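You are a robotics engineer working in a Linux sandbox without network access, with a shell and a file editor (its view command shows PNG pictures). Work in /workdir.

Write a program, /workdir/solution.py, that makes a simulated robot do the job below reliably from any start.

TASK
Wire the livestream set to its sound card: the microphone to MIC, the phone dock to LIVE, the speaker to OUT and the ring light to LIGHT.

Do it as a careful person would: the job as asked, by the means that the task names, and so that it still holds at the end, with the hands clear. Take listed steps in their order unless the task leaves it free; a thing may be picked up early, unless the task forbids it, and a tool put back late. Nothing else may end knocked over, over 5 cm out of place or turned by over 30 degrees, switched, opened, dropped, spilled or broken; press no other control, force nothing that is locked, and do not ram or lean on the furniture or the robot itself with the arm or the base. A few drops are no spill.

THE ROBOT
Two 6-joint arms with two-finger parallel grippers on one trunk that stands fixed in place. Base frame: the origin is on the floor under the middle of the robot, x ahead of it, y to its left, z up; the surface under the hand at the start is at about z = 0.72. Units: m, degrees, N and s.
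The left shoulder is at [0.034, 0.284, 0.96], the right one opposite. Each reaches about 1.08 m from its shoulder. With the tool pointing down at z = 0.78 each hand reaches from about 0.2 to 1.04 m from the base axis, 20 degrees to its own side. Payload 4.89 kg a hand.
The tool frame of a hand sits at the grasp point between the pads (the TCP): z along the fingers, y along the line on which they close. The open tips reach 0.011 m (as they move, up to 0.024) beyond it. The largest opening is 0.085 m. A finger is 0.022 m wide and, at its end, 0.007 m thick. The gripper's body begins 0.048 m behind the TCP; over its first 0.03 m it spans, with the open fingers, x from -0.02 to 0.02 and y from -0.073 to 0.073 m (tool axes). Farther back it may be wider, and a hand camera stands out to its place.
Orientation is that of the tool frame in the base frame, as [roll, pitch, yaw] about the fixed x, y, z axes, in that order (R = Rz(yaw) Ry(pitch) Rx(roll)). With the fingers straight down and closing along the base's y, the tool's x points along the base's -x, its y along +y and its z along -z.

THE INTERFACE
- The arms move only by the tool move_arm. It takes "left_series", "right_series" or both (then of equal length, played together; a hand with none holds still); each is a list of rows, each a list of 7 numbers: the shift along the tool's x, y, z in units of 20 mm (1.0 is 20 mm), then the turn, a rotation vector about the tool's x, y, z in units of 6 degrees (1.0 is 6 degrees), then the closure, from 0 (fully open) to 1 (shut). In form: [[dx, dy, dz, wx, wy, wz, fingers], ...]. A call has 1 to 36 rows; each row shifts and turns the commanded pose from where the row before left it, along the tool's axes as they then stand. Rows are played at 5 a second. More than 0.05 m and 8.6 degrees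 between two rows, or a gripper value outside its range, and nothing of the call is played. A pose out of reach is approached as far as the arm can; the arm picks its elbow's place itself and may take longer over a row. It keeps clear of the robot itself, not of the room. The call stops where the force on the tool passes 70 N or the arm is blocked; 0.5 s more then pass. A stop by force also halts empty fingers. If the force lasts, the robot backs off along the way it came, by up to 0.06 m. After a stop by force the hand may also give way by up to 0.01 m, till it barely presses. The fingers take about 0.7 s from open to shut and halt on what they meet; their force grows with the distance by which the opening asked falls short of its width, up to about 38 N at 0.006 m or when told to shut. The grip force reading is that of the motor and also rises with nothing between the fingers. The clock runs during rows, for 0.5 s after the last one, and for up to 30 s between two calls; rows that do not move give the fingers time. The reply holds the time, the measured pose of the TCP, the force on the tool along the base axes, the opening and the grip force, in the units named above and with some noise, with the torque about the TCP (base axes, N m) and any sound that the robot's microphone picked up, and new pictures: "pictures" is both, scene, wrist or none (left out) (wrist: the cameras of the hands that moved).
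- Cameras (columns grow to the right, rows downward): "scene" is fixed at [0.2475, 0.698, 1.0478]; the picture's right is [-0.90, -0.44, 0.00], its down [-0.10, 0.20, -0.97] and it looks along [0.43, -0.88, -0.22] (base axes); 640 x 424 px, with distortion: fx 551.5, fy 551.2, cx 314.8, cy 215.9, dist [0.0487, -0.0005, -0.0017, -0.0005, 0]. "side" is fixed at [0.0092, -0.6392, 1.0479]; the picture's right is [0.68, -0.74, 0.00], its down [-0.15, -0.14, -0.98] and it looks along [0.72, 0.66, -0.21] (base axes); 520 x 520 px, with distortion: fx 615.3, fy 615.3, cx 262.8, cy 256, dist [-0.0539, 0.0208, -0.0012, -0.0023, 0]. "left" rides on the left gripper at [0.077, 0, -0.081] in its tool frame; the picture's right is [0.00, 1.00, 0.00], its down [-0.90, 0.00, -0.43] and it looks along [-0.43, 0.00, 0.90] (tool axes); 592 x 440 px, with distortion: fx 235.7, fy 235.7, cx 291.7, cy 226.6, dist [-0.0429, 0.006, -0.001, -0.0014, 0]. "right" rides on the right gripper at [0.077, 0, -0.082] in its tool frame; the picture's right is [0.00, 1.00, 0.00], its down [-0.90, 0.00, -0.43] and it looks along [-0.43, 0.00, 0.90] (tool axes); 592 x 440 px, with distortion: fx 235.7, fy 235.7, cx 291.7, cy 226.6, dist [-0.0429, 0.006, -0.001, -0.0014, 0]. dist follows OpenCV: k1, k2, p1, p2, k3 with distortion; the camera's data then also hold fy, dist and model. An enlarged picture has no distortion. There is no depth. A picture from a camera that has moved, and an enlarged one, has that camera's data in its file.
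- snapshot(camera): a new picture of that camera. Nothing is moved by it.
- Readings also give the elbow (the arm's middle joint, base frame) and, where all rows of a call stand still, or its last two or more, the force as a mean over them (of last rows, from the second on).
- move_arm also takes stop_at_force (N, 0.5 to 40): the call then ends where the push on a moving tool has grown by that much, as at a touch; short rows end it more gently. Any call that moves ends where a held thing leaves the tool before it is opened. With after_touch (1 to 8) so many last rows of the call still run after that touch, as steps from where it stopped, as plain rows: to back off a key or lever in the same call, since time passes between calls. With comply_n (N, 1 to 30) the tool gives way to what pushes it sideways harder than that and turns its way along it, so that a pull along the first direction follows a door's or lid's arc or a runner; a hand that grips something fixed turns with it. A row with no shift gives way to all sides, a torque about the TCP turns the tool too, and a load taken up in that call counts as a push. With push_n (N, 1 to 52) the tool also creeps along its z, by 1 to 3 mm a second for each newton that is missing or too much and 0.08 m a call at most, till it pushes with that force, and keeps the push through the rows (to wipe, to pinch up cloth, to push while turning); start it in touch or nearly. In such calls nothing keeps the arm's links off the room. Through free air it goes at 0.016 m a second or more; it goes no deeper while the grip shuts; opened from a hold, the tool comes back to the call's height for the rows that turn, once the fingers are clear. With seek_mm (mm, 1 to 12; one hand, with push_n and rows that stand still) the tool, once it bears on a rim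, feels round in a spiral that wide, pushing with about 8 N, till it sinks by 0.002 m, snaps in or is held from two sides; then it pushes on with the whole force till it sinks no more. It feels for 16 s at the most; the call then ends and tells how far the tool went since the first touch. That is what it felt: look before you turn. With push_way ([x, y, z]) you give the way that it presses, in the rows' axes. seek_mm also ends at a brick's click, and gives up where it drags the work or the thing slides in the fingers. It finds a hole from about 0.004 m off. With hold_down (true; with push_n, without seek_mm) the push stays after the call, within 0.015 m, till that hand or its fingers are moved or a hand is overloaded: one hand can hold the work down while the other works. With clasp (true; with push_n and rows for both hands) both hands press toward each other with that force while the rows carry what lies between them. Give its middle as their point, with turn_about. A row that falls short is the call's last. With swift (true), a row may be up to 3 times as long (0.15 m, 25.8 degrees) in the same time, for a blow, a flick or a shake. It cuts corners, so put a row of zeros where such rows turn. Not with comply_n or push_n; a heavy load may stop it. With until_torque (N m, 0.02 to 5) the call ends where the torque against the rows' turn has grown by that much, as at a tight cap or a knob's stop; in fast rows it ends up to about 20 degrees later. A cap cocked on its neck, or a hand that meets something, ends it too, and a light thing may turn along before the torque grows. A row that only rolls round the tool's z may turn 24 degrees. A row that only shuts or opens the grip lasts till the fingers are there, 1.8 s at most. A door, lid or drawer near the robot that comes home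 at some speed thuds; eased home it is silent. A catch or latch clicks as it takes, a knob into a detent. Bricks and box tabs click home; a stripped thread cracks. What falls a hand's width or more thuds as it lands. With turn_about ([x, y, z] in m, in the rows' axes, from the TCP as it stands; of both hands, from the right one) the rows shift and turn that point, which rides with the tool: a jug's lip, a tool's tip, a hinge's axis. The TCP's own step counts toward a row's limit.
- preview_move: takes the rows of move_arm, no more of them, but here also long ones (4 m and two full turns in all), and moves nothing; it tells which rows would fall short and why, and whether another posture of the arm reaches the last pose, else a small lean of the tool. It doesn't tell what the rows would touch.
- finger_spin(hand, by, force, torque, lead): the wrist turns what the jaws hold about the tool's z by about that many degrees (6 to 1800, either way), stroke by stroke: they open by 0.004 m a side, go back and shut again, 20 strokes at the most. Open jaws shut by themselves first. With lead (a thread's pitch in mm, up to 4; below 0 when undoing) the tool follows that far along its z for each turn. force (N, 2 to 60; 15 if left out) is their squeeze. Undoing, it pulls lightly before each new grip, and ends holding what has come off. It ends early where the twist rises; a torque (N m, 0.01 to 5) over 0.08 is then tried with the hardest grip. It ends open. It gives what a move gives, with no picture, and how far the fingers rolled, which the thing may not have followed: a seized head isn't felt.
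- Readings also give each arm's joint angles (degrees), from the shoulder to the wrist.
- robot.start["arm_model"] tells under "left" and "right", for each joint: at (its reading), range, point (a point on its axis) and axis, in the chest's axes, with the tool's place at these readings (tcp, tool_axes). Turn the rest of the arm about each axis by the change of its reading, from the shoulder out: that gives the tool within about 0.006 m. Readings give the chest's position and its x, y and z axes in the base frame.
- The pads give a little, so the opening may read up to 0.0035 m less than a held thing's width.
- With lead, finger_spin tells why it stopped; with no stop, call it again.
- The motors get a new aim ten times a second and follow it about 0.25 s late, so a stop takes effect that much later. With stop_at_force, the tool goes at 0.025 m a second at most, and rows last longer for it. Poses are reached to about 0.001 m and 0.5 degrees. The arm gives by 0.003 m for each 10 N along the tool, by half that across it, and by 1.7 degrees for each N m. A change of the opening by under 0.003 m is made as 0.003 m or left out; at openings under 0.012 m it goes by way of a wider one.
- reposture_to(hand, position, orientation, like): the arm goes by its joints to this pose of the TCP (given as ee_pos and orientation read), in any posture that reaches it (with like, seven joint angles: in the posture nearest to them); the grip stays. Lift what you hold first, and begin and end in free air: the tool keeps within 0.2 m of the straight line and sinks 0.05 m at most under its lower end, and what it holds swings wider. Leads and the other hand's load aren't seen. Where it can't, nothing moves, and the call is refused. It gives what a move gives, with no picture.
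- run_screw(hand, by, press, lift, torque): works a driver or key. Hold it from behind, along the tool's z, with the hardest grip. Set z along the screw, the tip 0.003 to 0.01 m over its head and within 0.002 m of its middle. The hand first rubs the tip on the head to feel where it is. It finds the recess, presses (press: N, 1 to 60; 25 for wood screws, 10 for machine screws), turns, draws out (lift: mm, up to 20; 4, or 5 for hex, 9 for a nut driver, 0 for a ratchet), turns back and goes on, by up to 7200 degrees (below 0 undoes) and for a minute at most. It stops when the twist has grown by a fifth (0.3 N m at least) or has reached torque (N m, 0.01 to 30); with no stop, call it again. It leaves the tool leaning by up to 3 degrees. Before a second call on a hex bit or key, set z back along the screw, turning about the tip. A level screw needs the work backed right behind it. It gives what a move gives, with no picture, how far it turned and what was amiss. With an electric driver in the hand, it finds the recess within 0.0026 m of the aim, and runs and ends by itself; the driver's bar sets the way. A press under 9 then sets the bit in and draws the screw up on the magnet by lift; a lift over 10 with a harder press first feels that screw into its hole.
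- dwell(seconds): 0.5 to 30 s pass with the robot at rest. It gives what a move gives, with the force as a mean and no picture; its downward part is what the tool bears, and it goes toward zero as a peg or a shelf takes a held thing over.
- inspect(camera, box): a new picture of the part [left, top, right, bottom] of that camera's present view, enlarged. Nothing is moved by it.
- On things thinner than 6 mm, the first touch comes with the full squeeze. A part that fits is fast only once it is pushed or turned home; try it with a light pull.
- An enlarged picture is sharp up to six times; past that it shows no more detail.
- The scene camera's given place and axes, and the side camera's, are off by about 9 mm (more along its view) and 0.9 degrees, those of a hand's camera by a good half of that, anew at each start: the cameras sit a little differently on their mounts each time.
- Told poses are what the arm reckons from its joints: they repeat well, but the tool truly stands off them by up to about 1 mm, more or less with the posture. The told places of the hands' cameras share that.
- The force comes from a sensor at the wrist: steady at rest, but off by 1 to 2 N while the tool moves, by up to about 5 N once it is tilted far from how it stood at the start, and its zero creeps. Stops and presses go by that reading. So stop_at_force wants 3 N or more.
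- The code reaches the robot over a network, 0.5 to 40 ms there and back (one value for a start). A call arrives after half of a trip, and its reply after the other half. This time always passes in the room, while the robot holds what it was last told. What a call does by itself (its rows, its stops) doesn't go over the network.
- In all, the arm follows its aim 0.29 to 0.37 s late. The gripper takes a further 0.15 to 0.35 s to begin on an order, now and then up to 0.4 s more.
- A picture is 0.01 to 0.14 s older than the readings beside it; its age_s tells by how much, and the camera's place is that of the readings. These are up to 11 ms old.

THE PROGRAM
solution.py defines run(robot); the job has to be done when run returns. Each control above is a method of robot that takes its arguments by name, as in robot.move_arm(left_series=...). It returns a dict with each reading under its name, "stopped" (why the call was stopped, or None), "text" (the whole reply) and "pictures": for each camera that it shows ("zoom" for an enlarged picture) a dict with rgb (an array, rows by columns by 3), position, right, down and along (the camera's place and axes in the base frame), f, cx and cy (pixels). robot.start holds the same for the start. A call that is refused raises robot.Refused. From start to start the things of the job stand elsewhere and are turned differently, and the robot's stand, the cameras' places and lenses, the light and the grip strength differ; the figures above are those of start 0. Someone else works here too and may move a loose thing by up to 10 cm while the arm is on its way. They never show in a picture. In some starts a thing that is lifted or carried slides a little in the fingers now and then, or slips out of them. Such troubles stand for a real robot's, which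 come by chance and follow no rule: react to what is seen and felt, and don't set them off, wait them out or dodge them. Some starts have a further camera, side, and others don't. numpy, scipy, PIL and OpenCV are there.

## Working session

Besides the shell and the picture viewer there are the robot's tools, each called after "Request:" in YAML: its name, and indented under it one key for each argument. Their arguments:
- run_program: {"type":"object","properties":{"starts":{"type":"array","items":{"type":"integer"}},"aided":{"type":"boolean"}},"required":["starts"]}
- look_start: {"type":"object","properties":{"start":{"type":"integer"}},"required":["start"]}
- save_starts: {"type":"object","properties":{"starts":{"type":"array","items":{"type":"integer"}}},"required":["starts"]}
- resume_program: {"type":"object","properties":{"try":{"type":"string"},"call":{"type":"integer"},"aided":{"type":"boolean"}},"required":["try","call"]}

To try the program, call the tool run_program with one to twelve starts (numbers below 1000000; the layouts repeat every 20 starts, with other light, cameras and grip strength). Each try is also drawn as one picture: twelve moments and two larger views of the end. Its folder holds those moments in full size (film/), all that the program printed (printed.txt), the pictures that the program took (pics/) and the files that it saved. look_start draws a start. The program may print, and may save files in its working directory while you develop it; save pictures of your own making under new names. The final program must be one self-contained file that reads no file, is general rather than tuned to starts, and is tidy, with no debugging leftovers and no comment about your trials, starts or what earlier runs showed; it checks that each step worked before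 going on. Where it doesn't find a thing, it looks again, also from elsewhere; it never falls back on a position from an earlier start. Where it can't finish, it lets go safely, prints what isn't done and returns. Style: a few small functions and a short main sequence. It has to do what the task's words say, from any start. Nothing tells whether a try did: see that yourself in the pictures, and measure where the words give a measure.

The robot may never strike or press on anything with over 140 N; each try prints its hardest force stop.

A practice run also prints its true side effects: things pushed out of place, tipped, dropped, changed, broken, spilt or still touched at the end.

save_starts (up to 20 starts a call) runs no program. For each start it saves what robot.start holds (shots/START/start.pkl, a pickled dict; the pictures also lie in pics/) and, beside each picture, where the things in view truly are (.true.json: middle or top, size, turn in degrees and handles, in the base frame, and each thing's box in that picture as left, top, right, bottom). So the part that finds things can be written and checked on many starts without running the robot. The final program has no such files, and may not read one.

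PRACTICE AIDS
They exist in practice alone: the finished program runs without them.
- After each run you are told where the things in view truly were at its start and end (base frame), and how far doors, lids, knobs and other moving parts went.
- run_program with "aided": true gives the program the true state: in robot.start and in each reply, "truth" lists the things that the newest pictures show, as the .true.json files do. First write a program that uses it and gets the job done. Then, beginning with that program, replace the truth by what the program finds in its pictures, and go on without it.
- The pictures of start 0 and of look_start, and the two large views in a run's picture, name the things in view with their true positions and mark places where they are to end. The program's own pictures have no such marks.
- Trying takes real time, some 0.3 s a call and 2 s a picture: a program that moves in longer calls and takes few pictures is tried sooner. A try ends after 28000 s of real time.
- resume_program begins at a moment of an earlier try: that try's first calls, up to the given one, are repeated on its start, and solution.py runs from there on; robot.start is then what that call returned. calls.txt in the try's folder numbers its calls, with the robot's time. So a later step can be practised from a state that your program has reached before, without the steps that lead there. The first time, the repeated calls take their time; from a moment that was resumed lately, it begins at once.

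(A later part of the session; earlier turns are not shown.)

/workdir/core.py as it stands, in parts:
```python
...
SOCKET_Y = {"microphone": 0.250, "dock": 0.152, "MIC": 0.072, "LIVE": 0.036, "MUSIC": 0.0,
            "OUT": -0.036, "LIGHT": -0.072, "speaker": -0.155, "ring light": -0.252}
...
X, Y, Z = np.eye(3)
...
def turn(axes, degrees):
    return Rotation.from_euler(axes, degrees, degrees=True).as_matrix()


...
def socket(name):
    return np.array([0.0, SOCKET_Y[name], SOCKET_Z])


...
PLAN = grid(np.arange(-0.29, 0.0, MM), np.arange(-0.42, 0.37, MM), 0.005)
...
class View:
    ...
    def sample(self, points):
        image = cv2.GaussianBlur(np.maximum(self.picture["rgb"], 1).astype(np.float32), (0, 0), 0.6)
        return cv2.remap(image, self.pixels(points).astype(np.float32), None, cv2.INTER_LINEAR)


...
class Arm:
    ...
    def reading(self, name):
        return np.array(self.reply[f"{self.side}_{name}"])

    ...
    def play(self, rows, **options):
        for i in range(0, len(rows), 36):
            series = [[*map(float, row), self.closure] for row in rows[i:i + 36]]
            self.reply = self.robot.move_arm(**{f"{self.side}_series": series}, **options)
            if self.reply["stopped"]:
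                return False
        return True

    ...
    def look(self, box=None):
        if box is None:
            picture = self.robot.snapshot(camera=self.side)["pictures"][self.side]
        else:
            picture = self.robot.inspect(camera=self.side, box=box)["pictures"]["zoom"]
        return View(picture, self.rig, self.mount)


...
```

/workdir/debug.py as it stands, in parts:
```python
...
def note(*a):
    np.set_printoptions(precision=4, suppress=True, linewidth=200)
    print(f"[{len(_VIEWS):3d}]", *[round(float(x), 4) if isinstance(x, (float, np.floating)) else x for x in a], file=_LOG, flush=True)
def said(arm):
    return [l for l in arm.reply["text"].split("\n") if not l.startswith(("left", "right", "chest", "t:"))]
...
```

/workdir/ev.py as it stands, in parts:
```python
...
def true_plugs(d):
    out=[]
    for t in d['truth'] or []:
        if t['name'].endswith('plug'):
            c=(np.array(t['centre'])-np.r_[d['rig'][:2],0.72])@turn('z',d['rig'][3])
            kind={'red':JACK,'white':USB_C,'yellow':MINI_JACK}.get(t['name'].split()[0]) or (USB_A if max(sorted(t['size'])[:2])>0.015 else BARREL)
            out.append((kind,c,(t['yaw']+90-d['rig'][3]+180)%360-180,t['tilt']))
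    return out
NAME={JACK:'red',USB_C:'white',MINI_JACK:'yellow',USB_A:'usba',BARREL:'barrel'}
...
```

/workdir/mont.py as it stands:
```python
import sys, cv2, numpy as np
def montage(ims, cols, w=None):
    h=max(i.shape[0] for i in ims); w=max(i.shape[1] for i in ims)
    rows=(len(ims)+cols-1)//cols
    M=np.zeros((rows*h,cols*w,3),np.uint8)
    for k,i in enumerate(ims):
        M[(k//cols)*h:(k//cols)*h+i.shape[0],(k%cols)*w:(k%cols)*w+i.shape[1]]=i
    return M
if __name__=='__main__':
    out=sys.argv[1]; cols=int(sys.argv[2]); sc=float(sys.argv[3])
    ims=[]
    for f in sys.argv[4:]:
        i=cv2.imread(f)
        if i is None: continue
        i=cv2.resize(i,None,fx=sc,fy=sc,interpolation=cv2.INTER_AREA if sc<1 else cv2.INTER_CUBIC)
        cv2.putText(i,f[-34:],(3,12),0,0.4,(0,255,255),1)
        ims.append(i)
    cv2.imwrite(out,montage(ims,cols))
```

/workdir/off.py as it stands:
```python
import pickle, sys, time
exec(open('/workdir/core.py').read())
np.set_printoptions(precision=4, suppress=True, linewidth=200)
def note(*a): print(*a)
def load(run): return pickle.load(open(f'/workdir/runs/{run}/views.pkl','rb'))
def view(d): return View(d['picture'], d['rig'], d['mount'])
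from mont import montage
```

```bash
cd /workdir; cat > lg.sh <<'E'
#!/bin/bash
# compact log: lg.sh run
grep -v "  plug \|calibrated\|relaxed\|it sank and bears again.*now t$" runs/$1/log.txt | sed -e "s/\['the right tool went since the first touch: //; s/'stopped in row 3 (right hand): it sank and bears again.*//; s/  */ /g" | cut -c1-${2:-150}
E
chmod +x lg.sh; ./lg.sh 012_start21; echo; ./lg.sh 012_start23 | tail -42
```

```text
[ 12] MIC
[ 14] took 0.0149 [0.0003 0.0002 0.0001] [-0.0994 0.7001 0.2 ]
[ 16] seek [0.0324 0.0005 0.0013] [-1.8 0.0015 -0.4 ] [0.0199, 0.0002, 0.001]', 'heard: snap', 
[ 16] microphone
[ 18] took 0.0149 [-0.0001 0.0004 0.0003] [0.6004 0.4995 2.1 ]
[ 20] seek [ 0.0356 -0.0006 0.0003] [-16.2994 0.7131 5. ] [0.0236, -0.0002, 0.0007]', 'heard: snap', 
[ 20] stop in call 68 stopped in row 1 (right hand): the force on the tool passed its limit at 92 N (the readings are from after the
[ 20] dock
[ 22] drag [-0.135 0.117 0.005] 0 by [-0.086 -0.009 0. ]
[ 22] took 0.0024 [-0.0004 0.0006 0. ] [-0.399 1.3003 3.1 ]
[ 22] dock
[ 24] took 0.0139 [0.0002 0.0009 0.0006] [-0.2002 -0.1998 0.2 ]
[ 26] seek [ 0.009 -0.0002 0.0017] [-1.7003 -0.3986 0.9 ] [0.006, 0.0002, 0.0015]', 'heard: snap', 'stops so far: 1, the hardest at 92 N', 
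[ 26] LIVE
[ 28] took 0.0139 [-0.0001 -0.0001 0. ] [-0.0003 -0.4 0.7 ]
[ 30] seek [ 0.0115 -0.0005 0.0034] [-1.7003 -0.3986 -0.5 ] [0.0086, -0.0011, 0.0031]', 'heard: snap', 'stops so far: 1, the hardest at 92 N', 
[ 30] speaker
[ 32] took 0.012 [0.0002 0.0006 0.0001] [-0.2999 0.1002 0.3 ]
[ 34] seek [ 0.0164 -0.0003 0.0008] [-1.101 -1.1991 -0.3 ] [0.0087, 0.0001, 0.0006]', 'heard: snap', 'stops so far: 1, the hardest at 92 N', 
[ 34] OUT
[ 36] took 0.012 [-0.0003 0.0007 0.0003] [ 0.3998 -0.3003 0.2 ]
[ 38] seek [ 0.0122 -0.0011 0.0023] [-1.701 -1.2986 -0.4 ] [0.0071, -0.001, 0.002]', 'stops so far: 1, the hardest at 92 N', 
[ 38] TROUBLE the plug did not go in None
[ 38] OUT
[ 40] took 0.012 [0. 0.0005 0. ] [0.7006 0.6994 1.3 ]
[ 42] seek [ 0.0184 -0. 0.0011] [-1.4004 -0.4989 -0.4 ] [0.0144, 0.0001, 0.0017]', 'heard: snap', 'stops so far: 1, the hardest at 92 N', 
[ 42] LIGHT
[ 44] took 0.0173 [-0.0007 0.0009 -0.0001] [ 0.1998 -0.2002 2.5 ]
[ 46] seek [ 0.0117 -0. 0.0023] [-1.4003 -0.3989 0.1 ] [0.0096, -0.0006, 0.0018]', 'heard: snap', 'stops so far: 1, the hardest at 92 N', 
[ 46] ring light
[ 48] took 0.012 [ 0.0001 -0.0005 0. ] [-0.4997 0.4004 0. ]
[ 50] seek [ 0.0132 -0. 0.0022] [-0.3998 0.2003 0.6 ] [0.0109, 0.0002, 0.0019]', 'heard: snap', 'stops so far: 1, the hardest at 92 N', 
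[ 51] VERDICT r:microphone(1) r:MIC(1) w:dock(-11) w:LIVE(-12) y:OUT(-7) y:speaker(-7) b:LIGHT(-10) b:ring light(-10)

[ 29] seek [0.0079 0.0006 0.0028] [-2.898 -8.1007 -5.6 ] [-0.0006, 0.0034, 0.0019]']
[ 29] TROUBLE the plug did not go in None
[ 29] LIVE
[ 31] drag [-0.17 0.059 0.005] -40 by [ 0. -0.022 0. ]
[ 31] took 0.0032 [-0.0006 -0.0006 0.0001] [ 0.0003 -1.2 -0.2 ]
[ 31] LIVE
[ 33] took 0.014 [-0.0005 -0.0013 -0.0001] [ 0.4001 -0.5999 0.1 ]
[ 35] seek [0.0103 0.0002 0.002 ] [-2.1 -0.1005 -0.8 ] [0.0001, 0.0074, 0.0018]', 'heard: snap', 
[ 35] speaker
[ 37] took 0.012 [-0.0006 0.0001 -0.0002] [-0.7997 -1.1002 -0.1 ]
[ 39] seek [ 0.0208 -0. 0.0001] [-1.9002 0.6995 0.3 ] [0.0005, 0.0153, 0.0002]', 'heard: snap', 
[ 39] OUT
[ 41] took 0.012 [0.0004 0.0002 0.0004] [-1.3999 -0.5003 -0.4 ]
[ 43] seek [0.0203 0.0002 0.0006] [-2.0001 0.2995 -1. ] [0.0001, 0.0117, 0.0004]', 'heard: snap', 
[ 43] LIGHT
[ 45] took 0.0173 [-0.0002 -0.0007 0.0006] [-0.8998 -0.7002 -0.8 ]
[ 47] seek [0.0088 0.0001 0.0034] [-2.5004 1.4994 -0.1 ] [-0.0007, 0.0074, 0.0032]', 
[ 47] TROUBLE the plug did not go in None
[ 47] stop in call 222 stopped in row 6 (right hand): the force on the tool changed by as much as was asked; the commanded pose now l
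[ 47] LIGHT
[ 49] drag [-0.187 -0.076 0.005] 10 by [-0.029 0.001 0. ]
[ 49] took 0.0027 [0.0005 0.0009 0.0001] [-0.5996 -1.5001 -0.5 ]
[ 49] LIGHT
[ 51] took 0.0173 [-0.0007 0.0004 0.0004] [-0.6999 -0.4002 -0.3 ]
[ 53] seek [0.0087 0.0004 0.0041] [-1.6999 -0.2004 -0.7 ] [-0.0007, 0.0072, 0.0041]', 
[ 53] TROUBLE the plug did not go in None
[ 53] stop in call 264 stopped in row 6 (right hand): the force on the tool changed by as much as was asked; the commanded pose now l
[ 53] LIGHT
[ 55] drag [-0.182 -0.073 0.005] 0 by [-0.034 0.002 0. ]
[ 55] took 0.0027 [ 0.0004 0.0004 -0.0001] [-0.2999 -0.4001 -0.7 ]
[ 55] LIGHT
[ 57] took 0.0173 [-0.0002 -0.0001 0.0003] [-0.3998 -1.0001 -0.8 ]
[ 59] seek [0.0037 0.0022 0.001 ] [-7.1988 -4.6018 -3.1 ] [-0.0021, 0.0019, 0.0009]']
[ 59] TROUBLE the plug did not go in None
[ 59] stop in call 306 stopped in row 6 (right hand): the force on the tool changed by as much as was asked; the commanded pose now l
[ 59] LIGHT
[ 61] drag [-0.18 -0.071 0.005] 0 by [-0.034 0.004 0. ]
[ 61] took 0.0027 [-0. -0.0001 0.0002] [-0.9997 -1.1002 0.2 ]
[ 61] ring light
[ 63] took 0.012 [-0.0001 -0.0003 0.0006] [-0.1997 -1.1 -0.1 ]
[ 65] seek [ 0.016 -0.0002 -0. ] [-0.8998 -0.8002 0.2 ] [0.0, 0.0134, -0.0005]', 'heard: snap', 
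[ 66] VERDICT r:microphone(1) r:MIC(1) w:dock(-11) w:LIVE(-11) y:OUT(-7) y:speaker(-7) b:LOOSE[-152 -67 5] b:ring light(-9)
```

```bash
cd /workdir && sed -n 64,71p runs/012_start21/calls.txt | cut -c1-330; grep "stop in call 6[78]\|seek \[ 0.0356\|relaxed" runs/012_start21/log.txt | head -5 | cut -c1-700; cat > pre.py <<'E'
exec(open('ev.py').read().split("def stats")[0])
import re
for run in sys.argv[1:]:
    V=load(run); L=open(f'runs/{run}/log.txt').read().split('\n')
    for k,d in enumerate(V):
        if d['tag']=='pre':
            T=true_plugs(d); t=min(T,key=lambda t:np.linalg.norm(t[1]-d['position']-[0.02,0,-0.02]))
            name=min(SOCKET_Y,key=lambda n:abs(SOCKET_Y[n]-d['position'][1]))
            s=[l for l in L if l.startswith(f'[{k+1:3d}]   seek')][0]
            n=re.findall(r'-?\d+\.\d*',s)
            print(run[-2:],k,f'{name:10s}',NAME[t[0]],((t[1]-socket(name))*1000).round(1),'yaw',round(t[2]),'tilt',t[3],'end',(np.array(n[:3],float)*1000).round(1),'SNAP' if 'snap' in s else 'FAIL')
E
python3 pre.py 012_start2{1,3,5,6,8,9}
```

```text
64 92.1 s move_arm
65 93.0 s move_arm
66 93.0 s inspect
67 100.5 s move_arm
68 101.0 s move_arm
69 102.8 s move_arm
70 105.5 s move_arm
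71 106.3 s move_arm
[ 16]   relaxed [0.0324 0.0005 0.0012] [-0.8002 -0.1994 -0.4   ]
[ 20]      stop in call 67 stopped in row 3 (right hand): it sank and bears again, or is held from two sides; the commanded pose is now t
[ 20]   seek [ 0.0356 -0.0006  0.0003] [-16.2994   0.7131   5.    ] ['the right tool went since the first touch: [0.0236, -0.0002, 0.0007]', 'heard: snap', 'stopped in row 3 (right hand): it sank and bears again, or is held from two sides; the commanded pose is now the measured one']
[ 20]      stop in call 68 stopped in row 1 (right hand): the force on the tool passed its limit at 92 N (the readings are from after the
[ 20]   relaxed [ 0.0357 -0.0007  0.0003] [-3.0981  2.4025 -0.4   ]
21 15 MIC        red [-35.1  -0.6  -1. ] yaw 0 tilt 90 end [32.4  0.5  1.3] SNAP
21 19 microphone red [-34.   -0.6   0. ] yaw 0 tilt 90 end [35.6 -0.6  0.3] SNAP
21 25 dock       white [-23.1  -0.6  -1. ] yaw 0 tilt 90 end [ 9.  -0.2  1.7] SNAP
21 29 LIVE       white [-23.1  -0.6  -1. ] yaw 0 tilt 90 end [11.5 -0.5  3.4] SNAP
21 33 speaker    yellow [-25.3  -0.6   0. ] yaw 0 tilt 90 end [16.4 -0.3  0.8] SNAP
21 37 OUT        yellow [-26.2  -0.6   0. ] yaw 0 tilt 90 end [12.2 -1.1  2.3] FAIL
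21 41 OUT        yellow [-26.2  -0.6   0. ] yaw 0 tilt 90 end [18.4 -0.   1.1] SNAP
21 45 LIGHT      usba [-23.2   0.4   0. ] yaw 0 tilt 90 end [11.7 -0.   2.3] SNAP
21 49 ring light barrel [-23.4  -0.6   0. ] yaw 0 tilt 90 end [13.2 -0.   2.2] SNAP
23 16 MIC        red [-32.   -0.3  -1. ] yaw 0 tilt 88 end [30.3  0.7  1. ] SNAP
23 20 microphone red [-33.1   0.7  -1. ] yaw 0 tilt 90 end [32.2  0.5  0.3] SNAP
23 24 dock       white [-25.1  -0.3  -1. ] yaw 0 tilt 90 end [11.7  0.3  2.1] SNAP
23 28 LIVE       white [-24.   -0.3   2. ] yaw 0 tilt 84 end [7.9 0.6 2.8] FAIL
23 34 LIVE       white [-23.   -0.3   0. ] yaw 0 tilt 89 end [10.3  0.2  2. ] SNAP
23 38 speaker    yellow [-26.    0.7   0. ] yaw 0 tilt 89 end [20.8 -0.   0.1] SNAP
23 42 OUT        yellow [-27.   -0.3   0. ] yaw 0 tilt 90 end [20.3  0.2  0.6] SNAP
23 46 LIGHT      usba [-23.    0.7  -1. ] yaw 0 tilt 90 end [8.8 0.1 3.4] FAIL
23 52 LIGHT      usba [-23.   -0.3   0. ] yaw 0 tilt 90 end [8.7 0.4 4.1] FAIL
23 58 LIGHT      usba [-23.    0.7   0. ] yaw 0 tilt 90 end [3.7 2.2 1. ] FAIL
23 64 ring light barrel [-24.   -1.3   0. ] yaw -1 tilt 90 end [16.  -0.2 -0. ] SNAP
25 15 MIC        red [-33.1  -0.    0. ] yaw 0 tilt 90 end [32.4  0.5  1.4] SNAP
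25 19 microphone red [-33.9  -0.    1. ] yaw 0 tilt 90 end [35.5  0.4  0.1] SNAP
25 23 dock       white [-22.  -0.   0.] yaw 0 tilt 90 end [ 8.7 -0.1  1.7] SNAP
25 27 LIVE       white [-23.1  -0.    0. ] yaw 0 tilt 90 end [9.6 0.5 1.6] SNAP
25 31 speaker    yellow [-23.3  -0.    0. ] yaw 0 tilt 90 end [17.   0.1  0.8] SNAP
25 37 OUT        yellow [-24.2  -0.   -1. ] yaw 0 tilt 90 end [17.7  0.7  1.5] SNAP
25 41 LIGHT      usba [-23.2  -0.    1. ] yaw 0 tilt 90 end [ 9.6 -0.   4. ] FAIL
25 47 LIGHT      usba [-23.2  -0.    1. ] yaw 0 tilt 90 end [ 5.5 -1.4  1.6] FAIL
25 53 LIGHT      usba [-23.2  -0.    0. ] yaw 0 tilt 90 end [11.8  0.4  2.4] FAIL
25 59 ring light barrel [-23.4  -0.   -1. ] yaw 0 tilt 90 end [13.4 -0.2  1.5] SNAP
26 15 MIC        red [-33.8   0.7   0. ] yaw 0 tilt 90 end [33.2  0.5  1.9] SNAP
26 19 microphone red [-34.9  -0.3   1. ] yaw 0 tilt 90 end [33.5  0.2  0.5] SNAP
26 23 dock       white [-23.8  -0.3   0. ] yaw 0 tilt 89 end [10.3 -0.1  2. ] SNAP
26 27 LIVE       white [-23.8  -0.3   0. ] yaw 0 tilt 89 end [11.  -0.1  1.3] SNAP
26 55 LIGHT      usba [-23.7  -0.3   0. ] yaw 0 tilt 90 end [11.1  0.3  1.5] SNAP
26 59 ring light barrel [-22.6   0.7   0. ] yaw 0 tilt 90 end [13.3 -0.1  0.8] SNAP
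28 15 MIC        red [-34.1   0.7   0. ] yaw 0 tilt 90 end [33.7  0.4  1.8] SNAP
28 19 microphone red [-33.2  -0.3   0. ] yaw 1 tilt 90 end [35.1  0.9 -0.2] SNAP
28 25 dock       white [-25.1   0.7   0. ] yaw 0 tilt 90 end [12.3  0.6  1.8] SNAP
28 29 LIVE       white [-25.1  -0.3   1. ] yaw 0 tilt 90 end [13.2  0.5  2.8] SNAP
28 33 speaker    yellow [-25.   -0.3   0. ] yaw 0 tilt 90 end [19.  -0.1 -0.1] SNAP
28 37 OUT        yellow [-25.    1.7   0. ] yaw 1 tilt 89 end [19.   0.5  0.5] SNAP
28 43 LIGHT      usba [-24.    0.7   0. ] yaw 0 tilt 92 end [11.5  0.   1.3] SNAP
28 47 ring light barrel [-22.9  -0.3   0. ] yaw 0 tilt 90 end [6.2 0.6 0.1] FAIL
28 51 ring light barrel [-23.9   0.7  -1. ] yaw 0 tilt 90 end [15.6  0.1  0.3] SNAP
29 16 MIC        red [-33.6   0.2   0. ] yaw 0 tilt 90 end [32.5 -0.2  1.4] SNAP
29 20 microphone red [-35.1   0.2   0. ] yaw 1 tilt 89 end [22.1 -0.1  1.3] FAIL
29 24 microphone red [-36.1   0.2   0. ] yaw 0 tilt 90 end [34.   0.7  0.5] SNAP
29 30 dock       white [-24.4   0.2   0. ] yaw 0 tilt 89 end [11.6  0.9  2. ] SNAP
29 34 LIVE       white [-25.7   0.2   1. ] yaw 0 tilt 86 end [ 9.9 -0.2  3.6] FAIL
29 38 LIVE       white [-23.7   1.2   0. ] yaw 0 tilt 88 end [9.7 0.7 3.8] FAIL
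29 42 LIVE       white [-24.7   0.2   0. ] yaw 0 tilt 88 end [10.2  1.3  3.2] FAIL
29 48 LIVE       white [-23.7   0.2   0. ] yaw 0 tilt 89 end [9.6 0.9 3.3] FAIL
29 52 LIVE       white [-24.7   0.2   0. ] yaw 0 tilt 89 end [11.9  0.4  3.3] SNAP
29 58 speaker    yellow [-27.1   0.2   0. ] yaw 0 tilt 90 end [17.  -0.2  0.1] SNAP
29 62 OUT        yellow [-27.8   0.2   0. ] yaw 0 tilt 90 end [15.5 -0.1  1.3] FAIL
29 66 OUT        yellow [-25.8   0.2   0. ] yaw 1 tilt 90 end [10.5  0.1  1.1] FAIL
29 70 OUT        yellow [-25.8   1.2   0. ] yaw 1 tilt 90 end [14.3  0.3  2.1] FAIL
29 74 OUT        yellow [-26.8   0.2   0. ] yaw 0 tilt 90 end [13.4  0.6  2.1] FAIL
29 78 OUT        yellow [-25.8   0.2   0. ] yaw 0 tilt 90 end [14.   0.5  2.1] FAIL
29 82 OUT        yellow [-26.8   0.2   0. ] yaw 0 tilt 90 end [12.1 -0.5  1.4] FAIL
29 86 LIGHT      usba [-24.9   1.2   0. ] yaw 0 tilt 90 end [10.2  0.7  3.9] FAIL
```

```bash
cd /workdir && cat > mkres.py <<'E'
"""mkres.py run view_index body.py -> solution.py that resumes at that picture call"""
import sys,pickle
run,k,body=sys.argv[1],int(sys.argv[2]),sys.argv[3]
calls=[l.split() for l in open(f'runs/{run}/calls.txt') if l.split() and l.split()[-1] in('inspect','snapshot')]
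d=pickle.load(open(f'runs/{run}/views.pkl','rb'))[k]
head=f"\nRIG=np.array({d['rig'].tolist()}); MOUNT=np.array({d['mount'].tolist()})\n"
open('solution.py','w').write(open('core.py').read()+head+open(body).read()+open('debug.py').read())
print('call',calls[k][0],d['tag'])
E
cat > x_push.py <<'E'
def held(robot, arm):
    T=[t for t in robot.last["truth"] if t["name"].endswith("plug")]
    C=[(np.array(t["centre"]) - np.r_[RIG[:2],0.72]) @ turn("z", RIG[3]) for t in T]
    i=int(np.argmin([np.linalg.norm(c-arm.position) for c in C]))
    return (C[i]*1000).round(), T[i]["yaw"], T[i]["tilt"]
def run(robot):
    arm=Arm(robot,"right"); arm.rig,arm.mount,arm.closure=RIG,MOUNT,1.0
    p0=arm.position
    for i in range(24):
        arm.play([np.r_[0.0015*X@arm.axes/0.02,0,0,0], np.zeros(6), np.zeros(6)])
        r=arm.reply; f=arm.force
        if i%2: arm.look([236, 205, 348, 325])
        note(i, ((arm.position-p0)*1000).round(1), f.round(1), arm.reading("wrist_torque"), r["right_finger_gap"], held(robot,arm) if i%2 else "", said(arm))
        if f[0]<-50 or r["stopped"]: break
E
python3 mkres.py 012_start29 62 x_push.py
```

```text
call 329 pre
```

Request:
resume_program:
  try: "012_start29"
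  call: 329
  aided: true

```text
start 29: the program ran to its end; ended at 622 s after 36 calls; force stops 0; side effects: live yellow a is still touched; picture: runs/013_start29/film.png
truly, at the start (base frame, m): red lead middle [0.374, -0.193, 0.723]; red plug middle [0.356, -0.086, 0.727], turned -15.0 degrees; red plug middle [0.444, -0.11, 0.727], turned -15.0 degrees; white lead middle [0.685, -0.166, 0.724]; white plug middle [0.605, -0.109, 0.725], turned 26.0 degrees; white plug middle [0.688, -0.067, 0.725], turned 26.0 degrees; yellow lead middle [0.681, -0.098, 0.723]; yellow plug middle [0.622, -0.015, 0.726], turned 9.0 degrees; yellow plug middle [0.713, -0.002, 0.726], turned 9.0 degrees; black lead middle [0.844, -0.114, 0.723]; black plug middle [0.805, -0.022, 0.725], turned -5.0 degrees; black plug middle [0.896, -0.029, 0.726], turned -4.0 degrees; phin leaflet middle [0.61, 0.234, 0.853], turned -180.0 degrees; gold phin cup middle [0.455, 0.405, 0.75], turned -180.0 degrees; blue phin lid middle [0.34, 0.39, 0.737], turned -180.0 degrees
truly, at the end (base frame, m): red lead middle [0.453, -0.043, 0.743]; red plug middle [0.36, 0.043, 0.756], turned 0.0 degrees; red plug middle [0.538, 0.043, 0.756], turned 0.0 degrees; white lead middle [0.513, -0.054, 0.743]; white plug middle [0.458, 0.03, 0.755], turned 0.0 degrees; white plug middle [0.574, 0.03, 0.757], turned 1.0 degrees; yellow lead middle [0.705, -0.053, 0.745]; yellow plug middle [0.646, 0.035, 0.756], turned 0.0 degrees; yellow plug middle [0.765, 0.035, 0.756], turned 0.0 degrees; black lead middle [0.844, -0.114, 0.723]; black plug middle [0.805, -0.022, 0.725], turned -5.0 degrees; black plug middle [0.896, -0.029, 0.726], turned -4.0 degrees; phin leaflet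 middle [0.61, 0.234, 0.853], turned -180.0 degrees; red phin cup middle [0.735, 0.415, 0.75], turned -180.0 degrees; small coffee glass middle [0.83, 0.387, 0.759], turned -180.0 degrees; blue phin lid middle [0.34, 0.39, 0.737], turned -180.0 degrees
```

```bash
cd /workdir; cut -c1-170 runs/013_start29/log.txt | sed 's/  */ /g'
```

```text
[ 0] 0 [1.4 1. 0.1] [ 1. -0.9 -1.2] [-0.1 0.11 0.05] 0.0119 []
[ 1] 1 [3.4 0.8 0. ] [ 1.3 -1. -1.2] [-0.13 0.12 0.05] 0.0119 (array([-24., -36., 36.]), 0.0, 90) []
[ 1] 2 [4.5 0.6 0. ] [ 1.1 -0.8 -1.4] [-0.1 0.09 0.04] 0.0119 []
[ 2] 3 [6.4 0.3 0.1] [ 1.1 -1. -1. ] [-0.12 0.12 0.05] 0.0119 (array([-22., -36., 36.]), 0.0, 90) []
[ 2] 4 [ 7.5 1.2 -0.1] [ 1. -0.9 -1. ] [-0.12 0.12 0.04] 0.0119 []
[ 3] 5 [ 8.8 1. -0.1] [-2.2 1. -1. ] [-0.12 0.15 0.11] 0.0119 (array([-19., -35., 36.]), 0.0, 89) []
[ 3] 6 [ 9.5 1.3 -0.3] [-3.5 1. -0.8] [-0.18 0.12 0.09] 0.0119 []
[ 4] 7 [10.3 1.2 -0.1] [-5.6 1. -1. ] [-0.22 0.12 0.1 ] 0.0119 (array([-18., -35., 36.]), 0.0, 89) []
[ 4] 8 [13. 1.4 -0.3] [-4.6 2.3 -0.7] [-0.18 0.11 0.12] 0.0119 []
[ 5] 9 [13.3 1.2 -0.2] [-6.7 1.7 -0.6] [-0.26 0.11 0.11] 0.0119 (array([-15., -35., 36.]), 0.0, 89) []
[ 5] 10 [14.2 1.2 0.2] [-9.9 2.1 -0.1] [-0.3 0.12 0.12] 0.0119 []
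[ 6] 11 [14.7 1.2 0. ] [-12.8 2.4 0.3] [-0.35 0.12 0.13] 0.0119 (array([-13., -35., 36.]), 0.0, 89) []
[ 6] 12 [15.2 1.2 0.1] [-15.6 2.9 0.6] [-0.39 0.14 0.15] 0.0119 []
[ 7] 13 [15.7 1.1 0.1] [-18.3 1.2 0.8] [-0.49 0.13 0.11] 0.0119 (array([-13., -35., 36.]), 0.0, 89) []
[ 7] 14 [16.4 1.4 0.2] [-21.2 1.9 0.9] [-0.49 0.13 0.1 ] 0.0119 []
[ 8] 15 [19.9 1.1 0.1] [-14.8 1.5 0.5] [-0.4 0.13 0.1 ] 0.0119 (array([ -8., -35., 36.]), 0.0, 89) ['heard: snap']
[ 8] 16 [20.2 1.2 0.1] [-19. 1.7 0.9] [-0.38 0.1 0.07] 0.0119 []
[ 9] 17 [20.2 1.2 0. ] [-22.6 2.6 1.1] [-0.41 0.15 0.1 ] 0.0119 (array([ -8., -35., 36.]), 0.0, 89) []
[ 9] 18 [20.3 1.1 0. ] [-25.2 4. 1.4] [-0.49 0.13 0.12] 0.0119 []
[ 10] 19 [20.6 1.1 -0.5] [-29.9 5.9 1.5] [-0.64 0.19 0.13] 0.0119 (array([ -8., -35., 36.]), 0.0, 90) []
[ 10] 20 [20.8 1.1 -0.6] [-32.5 7.1 2.6] [-0.73 0.22 0.12] 0.0116 []
[ 11] 21 [21.1 1.3 -0.6] [-34.6 4.8 0.5] [-0.82 0.18 0.1 ] 0.0119 (array([ -8., -35., 36.]), 0.0, 90) []
[ 11] 22 [22.9 1.3 -0.4] [-37.3 5. 1.1] [-0.85 0.22 0.18] 0.0119 []
[ 12] 23 [22.9 1.3 -0.4] [-40.6 5.4 1.3] [-0.81 0.23 0.2 ] 0.0119 (array([ -8., -35., 36.]), 0.0, 90) []
[ 12] VERDICT r:microphone(1) r:MIC(0) w:dock(-12) w:LIVE(-13) y:OUT(-8) y:speaker(-8) b:LOOSE[ -65 -194 5] b:LOOSE[ -72 -285 6]
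```

```bash
cd /workdir && ./lg.sh 012_start26 120 | sed -n 13,50p; ./lg.sh 012_start29 120 | tail -32 | head -18; cat > plans.py <<'E'
"""plans.py run cols k1 k2 ... : plan views"""
exec(open('off.py').read())
V=load(sys.argv[1]); ims=[]
for k in map(int,sys.argv[3:]):
    im=view(V[k]).sample(PLAN)[::-1,::-1,::-1].astype(np.uint8).copy()
    cv2.putText(im,str(k),(5,280),0,0.7,(0,0,255),2); ims.append(im)
cv2.imwrite('v/m.png',montage(ims,int(sys.argv[2])))
E
python3 plans.py 012_start26 2 28 30 32 34 36 38 40 44 48 60
```

```text
[ 28] speaker
[ 30] drag [-0.109 0.015 0.005] -90 by [-0.032 0. 0. ]
[ 30] took 0.0025 [-0.0002 0.0004 0.0002] [0.1998 0.3001 0. ]
[ 30] speaker
[ 32] drag [-0.15 0.029 0.005] -40 by [-0.02 0. 0. ]
[ 32] took 0.0028 [ 0.0004 -0.0001 -0.0001] [ 0.3 0.0002 -0.9 ]
[ 32] speaker
[ 34] drag [-0.158 0.021 0.005] -40 by [-0.025 0. 0. ]
[ 34] took 0.0028 [ 0.0002 -0.0002 0.0003] [-0.3999 -0.2003 0.6 ]
[ 34] speaker
[ 36] drag [-0.153 0.04 0.005] 60 by [-0.016 -0.012 0. ]
[ 36] took 0.0028 [-0.0001 0.0006 0. ] [-0.2997 -0.5002 0.5 ]
[ 36] speaker
[ 38] drag [-0.166 0.025 0.005] 40 by [0.003 0.02 0. ]
[ 38] took 0.0028 [-0.0004 0.0003 -0.0002] [-0.5999 -0.1004 -0.1 ]
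[ 38] speaker
[ 40] drag [-0.163 0.045 0.005] 40 by [0.006 0.02 0. ]
[ 40] took 0.0031 [-0.0001 0.0004 -0.0002] [-0.9001 0.1994 -0.3 ]
[ 40] OUT
[ 42] drag [-0.185 0.069 0.005] -80 by [-0.017 -0.011 0. ]
[ 42] took 0.002 [0. 0.0002 0.0001] [0.0996 0.6001 0. ]
[ 42] OUT
[ 44] drag [-0.177 0.055 0.005] 30 by [ 0.017 -0.011 0. ]
[ 44] took 0.0031 [ 0.0006 0.0003 -0.0001] [-0.9999 -0.1006 -0.1 ]
[ 44] OUT
[ 46] drag [-0.16 0.046 0.005] 30 by [ 0. -0.02 0. ]
[ 46] took 0.0031 [0. 0.0003 0. ] [-1.0997 -0.4007 0. ]
[ 46] OUT
[ 48] drag [-0.157 0.03 0.005] 30 by [ 0.001 -0.02 0. ]
[ 48] took 0.002 [ 0.001 0. -0.0001] [-1.3001 0.1992 0.4 ]
[ 48] OUT
[ 50] drag [-0.182 0.033 0.005] -90 by [-0.02 0. 0. ]
[ 50] took 0.0028 [ 0.0004 -0.0001 0. ] [ 0.1997 0.4001 -1. ]
[ 50] OUT
[ 52] drag [-0.202 0.033 0.005] -90 by [ 0. -0.02 0. ]
[ 52] took 0.0028 [-0.0002 0. 0.0007] [-0.1999 -0.2001 -0.2 ]
[ 52] LIGHT
[ 54] took 0.0168 [-0. -0.0001 0. ] [-0.5996 -0.6004 -0.6 ]
[ 83] LIGHT
[ 85] took 0.0168 [-0.0004 -0.0002 0.0005] [ 1.1967 -1.303 0.4 ]
[ 87] seek [0.0102 0.0007 0.0039] [-1.2982 0.7033 0.1 ] [-0.0005, 0.0063, 0.0036]', 
[ 87] TROUBLE the plug did not go in None
[ 87] LIGHT
[ 89] drag [-0.212 -0.084 0.005] 20 by [-0.059 0.055 0. ]
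[ 89] took 0.0026 [ 0.0005 -0.0002 -0.0006] [ 0.997 -1.2025 -0.1 ]
[ 89] LIGHT
[ 91] drag [-0.235 -0.144 0.005] -20 by [-0.003 0.096 0. ]
[ 91] took 0.0026 [ 0.0002 -0.0002 0.0002] [ 0.997 -1.2025 0. ]
[ 91] LIGHT
[ 93] drag [-0.207 0.005 0.005] -40 by [-0.026 0.08 0. ]
[ 93] took 0.0026 [-0.0001 0.0003 -0.0002] [ 0.7985 -0.602 -0.2 ]
[ 93] stop in call 536 stopped in row 1 (right hand): the force on the tool changed by as much as was asked; the command
[ 93] LIGHT
[ 95] drag [-0.184 0.052 0.005] -60 by [-0.051 0.061 0. ]
[ 95] took 0.002 [-0.0003 -0. -0. ] [ 0.7987 -0.502 -0.6 ]
[ 95] LIGHT
```

View /workdir/v/m.png

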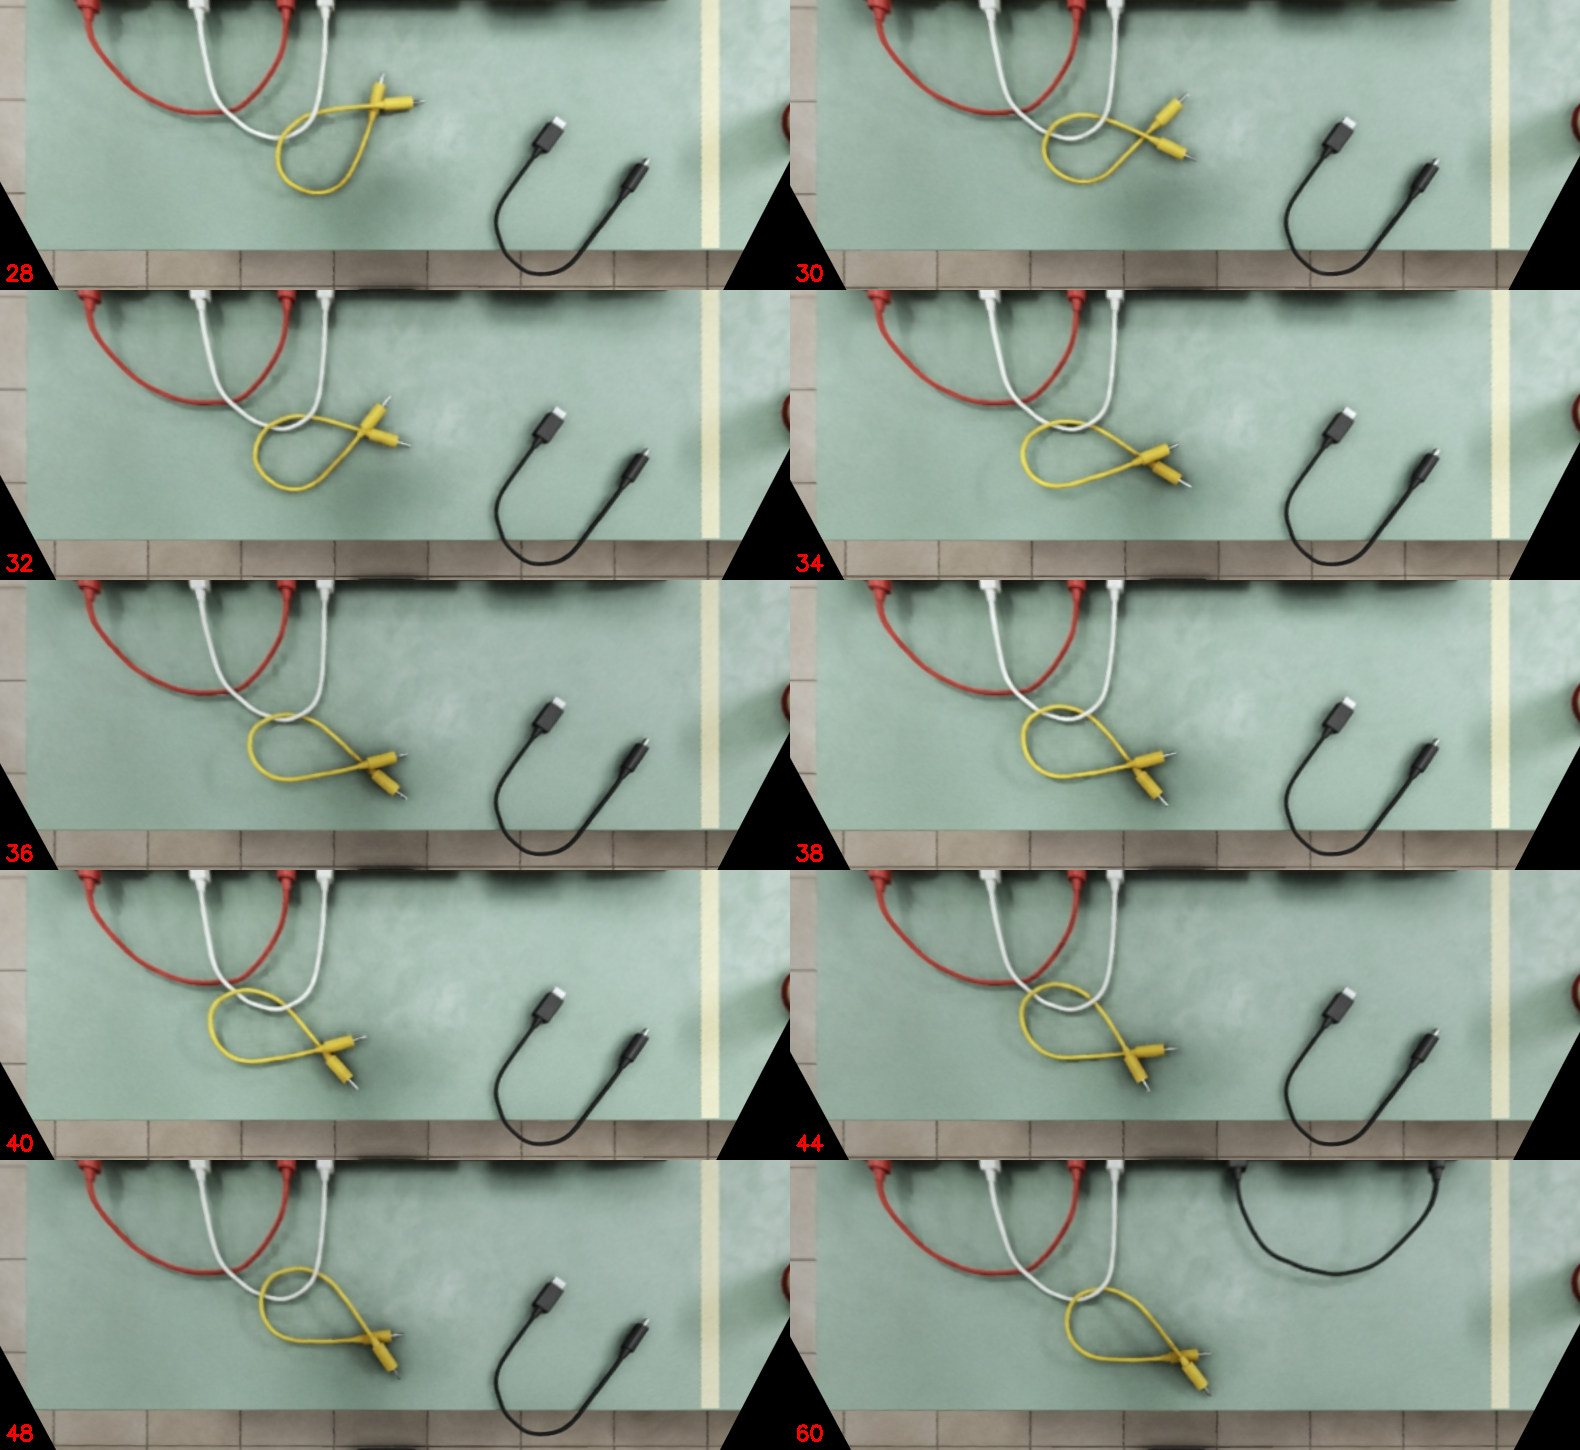

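```bash
cd /workdir && python3 plans.py 012_start29 2 83 87 89 91 93 95 && python3 mont.py v/m.png 1 0.8 v/m.png
```

```text
(no output)
```

View /workdir/v/m.png

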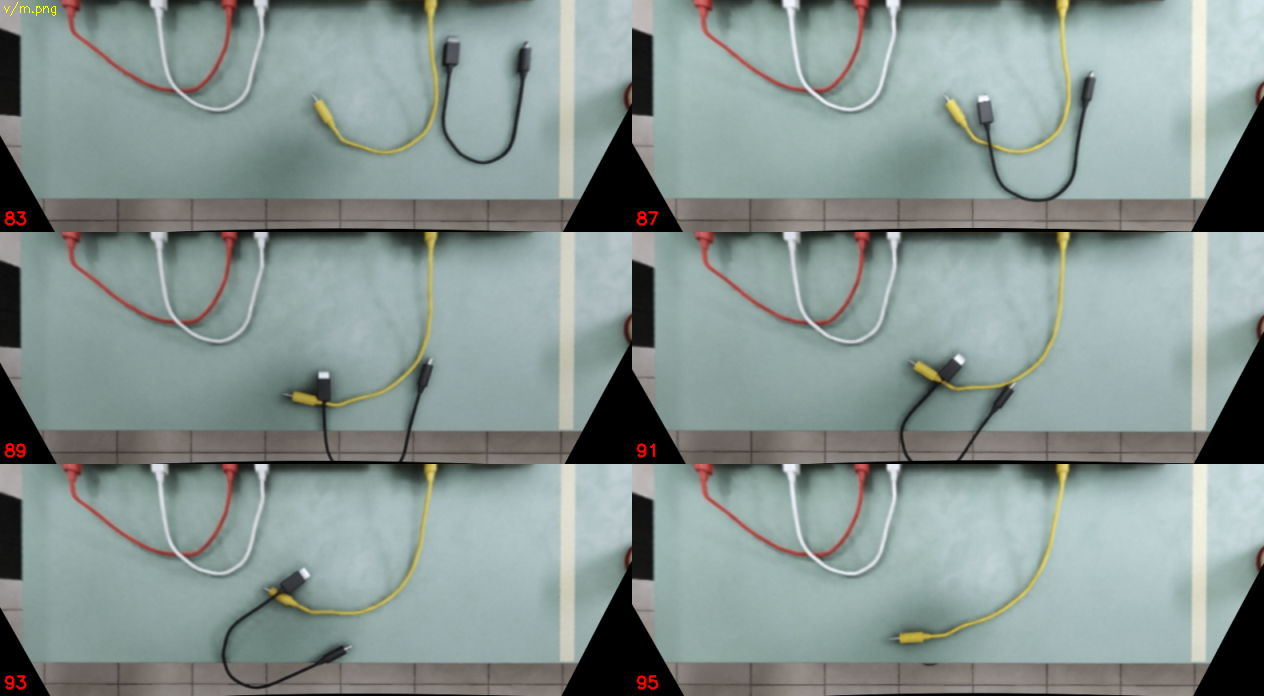

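```bash
cd /workdir && python3 - <<'E'
import pickle,numpy as np
s=pickle.load(open('shots/3/start.pkl','rb'))
m=s['arm_model']['right']
print(m.keys() if isinstance(m,dict) else type(m))
print(str(m)[:1200])
print(s['right_joint angles'], s['right_ee_pos'])
E
./lg.sh 012_start25 110 | sed -n 1,22p; ./lg.sh 012_start28 110 | grep -v "seek\|took"; ./lg.sh 012_start29 110 | grep -v "seek\|took" | head -20
```

```text
dict_keys(['at', 'range', 'point', 'axis', 'slides', 'tcp', 'tool_axes'])
{'at': [4.06, -4.38, 0.0, 106.98, 102.61, 89.96, 4.07], 'range': [[-170.0, 170.0], [-95.0, 112.0], [0.0, 0.0], [2.0, 164.0], [-66.0, 273.0], [-170.0, 170.0], [-175.0, 175.0]], 'point': [[0.06, -0.42, 0.0], [0.0502, -0.2823, 0.0], [0.0502, -0.2823, 0.0], [0.0272, -0.4153, 0.4238], [0.4088, -0.3882, 0.3383], [0.3998, -0.2615, 0.3383], [0.4995, -0.2544, 0.2383]], 'axis': [[0.0, 0.0, 1.0], [-0.0708, 0.9975, 0.0], [0.0, 0.0, 0.0], [-0.0708, 0.9975, 0.0], [0.0708, -0.9975, 0.0], [-0.9975, -0.0708, -0.0001], [0.0001, 0.0006, -1.0]], 'slides': [False, False, False, False, False, False, False], 'tcp': [0.4995, -0.2543, 0.0962], 'tool_axes': [[-1.0, 0.0002, -0.0001], [0.0002, 1.0, 0.0006], [0.0001, 0.0006, -1.0]]}
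[4.1, -4.4, 0.0, 107.0, 102.6, 90.0, 4.1] [0.4996, -0.2543, 1.0563]
[ 12] MIC
[ 14] took 0.0147 [-0.0002 0.0001 0.0004] [-0.3 0.0003 1.5 ]
[ 16] seek [0.0324 0.0005 0.0014] [-1.4 0.0015 0.6 ] [0.0217, 0.0002, 0.0017]', 'heard: snap', 
[ 16] microphone
[ 18] took 0.0147 [-0.0002 0.0005 0.0002] [-0.6005 -0.4994 0.1 ]
[ 20] seek [0.0355 0.0004 0.0001] [-4.2014 -1.2956 0.9 ] [0.0217, 0.0005, 0.0]', 'heard: snap', 
[ 20] dock
[ 22] took 0.014 [ 0.0001 0.0002 -0.0003] [-1.2002 -0.1987 1.4 ]
[ 24] seek [ 0.0087 -0.0001 0.0017] [-2.4001 -0.0975 0.4 ] [0.0067, -0.0006, 0.0018]', 'heard: snap', 
[ 24] LIVE
[ 26] took 0.014 [ 0.0004 -0. -0.0003] [-0.4009 -0.8996 0.6 ]
[ 28] seek [0.0096 0.0005 0.0016] [-4.0018 -1.6958 3.3 ] [0.0068, 0.0, 0.0016]', 'heard: snap', 
[ 28] speaker
[ 30] took 0.0115 [-0.0002 0.0005 -0.0004] [-1.1004 -0.3988 0.6 ]
[ 32] seek [0.017 0.0001 0.0008] [-2.1012 -1.0978 0.1 ] [0.0135, 0.0, 0.0006]', 'heard: snap', 
[ 32] OUT
[ 34] drag [-0.096 0.008 0.005] 60 by [-0.058 -0.07 0. ]
[ 34] took 0.0023 [ 0. 0.0002 -0.0005] [-0.7008 -0.7993 0.1 ]
[ 34] OUT
[ 36] took 0.0115 [ 0.0002 0.0001 -0.0004] [-0.7007 -0.6993 1.1 ]
[ 38] seek [0.0177 0.0007 0.0015] [ 1.7996 -0.4019 0. ] [0.0138, 0.0007, 0.0017]', 'heard: snap', 
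[ 38] LIGHT
[ 12] MIC
[ 16] microphone
[ 20] dock
[ 22] drag [-0.094 0.072 0.005] 0 by [-0.057 -0.017 0. ]
[ 22] stop in call 85 stopped in row 1 (right hand): the force on the tool changed by as much as was asked; th
[ 22] dock
[ 26] LIVE
[ 30] speaker
[ 34] OUT
[ 38] LIGHT
[ 40] drag [-0.165 -0.105 0.005] 20 by [-0.112 -0.011 0. ]
[ 40] LIGHT
[ 44] ring light
[ 48] TROUBLE the plug did not go in None
[ 48] stop in call 232 stopped in row 6 (right hand): the force on the tool changed by as much as was asked; t
[ 48] ring light
[ 53] VERDICT r:microphone(1) r:MIC(1) w:dock(-11) w:LIVE(-12) y:OUT(-7) y:speaker(-7) b:LIGHT(-10) b:ring lig
[ 13] MIC
[ 17] microphone
[ 21] TROUBLE the plug did not go in None
[ 21] microphone
[ 25] dock
[ 27] drag [-0.187 -0.013 0.005] 30 by [-0.021 0.005 0. ]
[ 27] dock
[ 31] LIVE
[ 35] TROUBLE the plug did not go in None
[ 35] LIVE
[ 39] TROUBLE the plug did not go in None
[ 39] LIVE
[ 43] TROUBLE the plug did not go in None
[ 43] LIVE
[ 45] drag [-0.169 0.054 0.005] -40 by [ 0. -0.02 0. ]
[ 45] LIVE
[ 49] TROUBLE the plug did not go in None
[ 49] LIVE
[ 53] speaker
[ 55] drag [-0.089 -0.11 0.005] 10 by [-0.021 0. 0. ]
```

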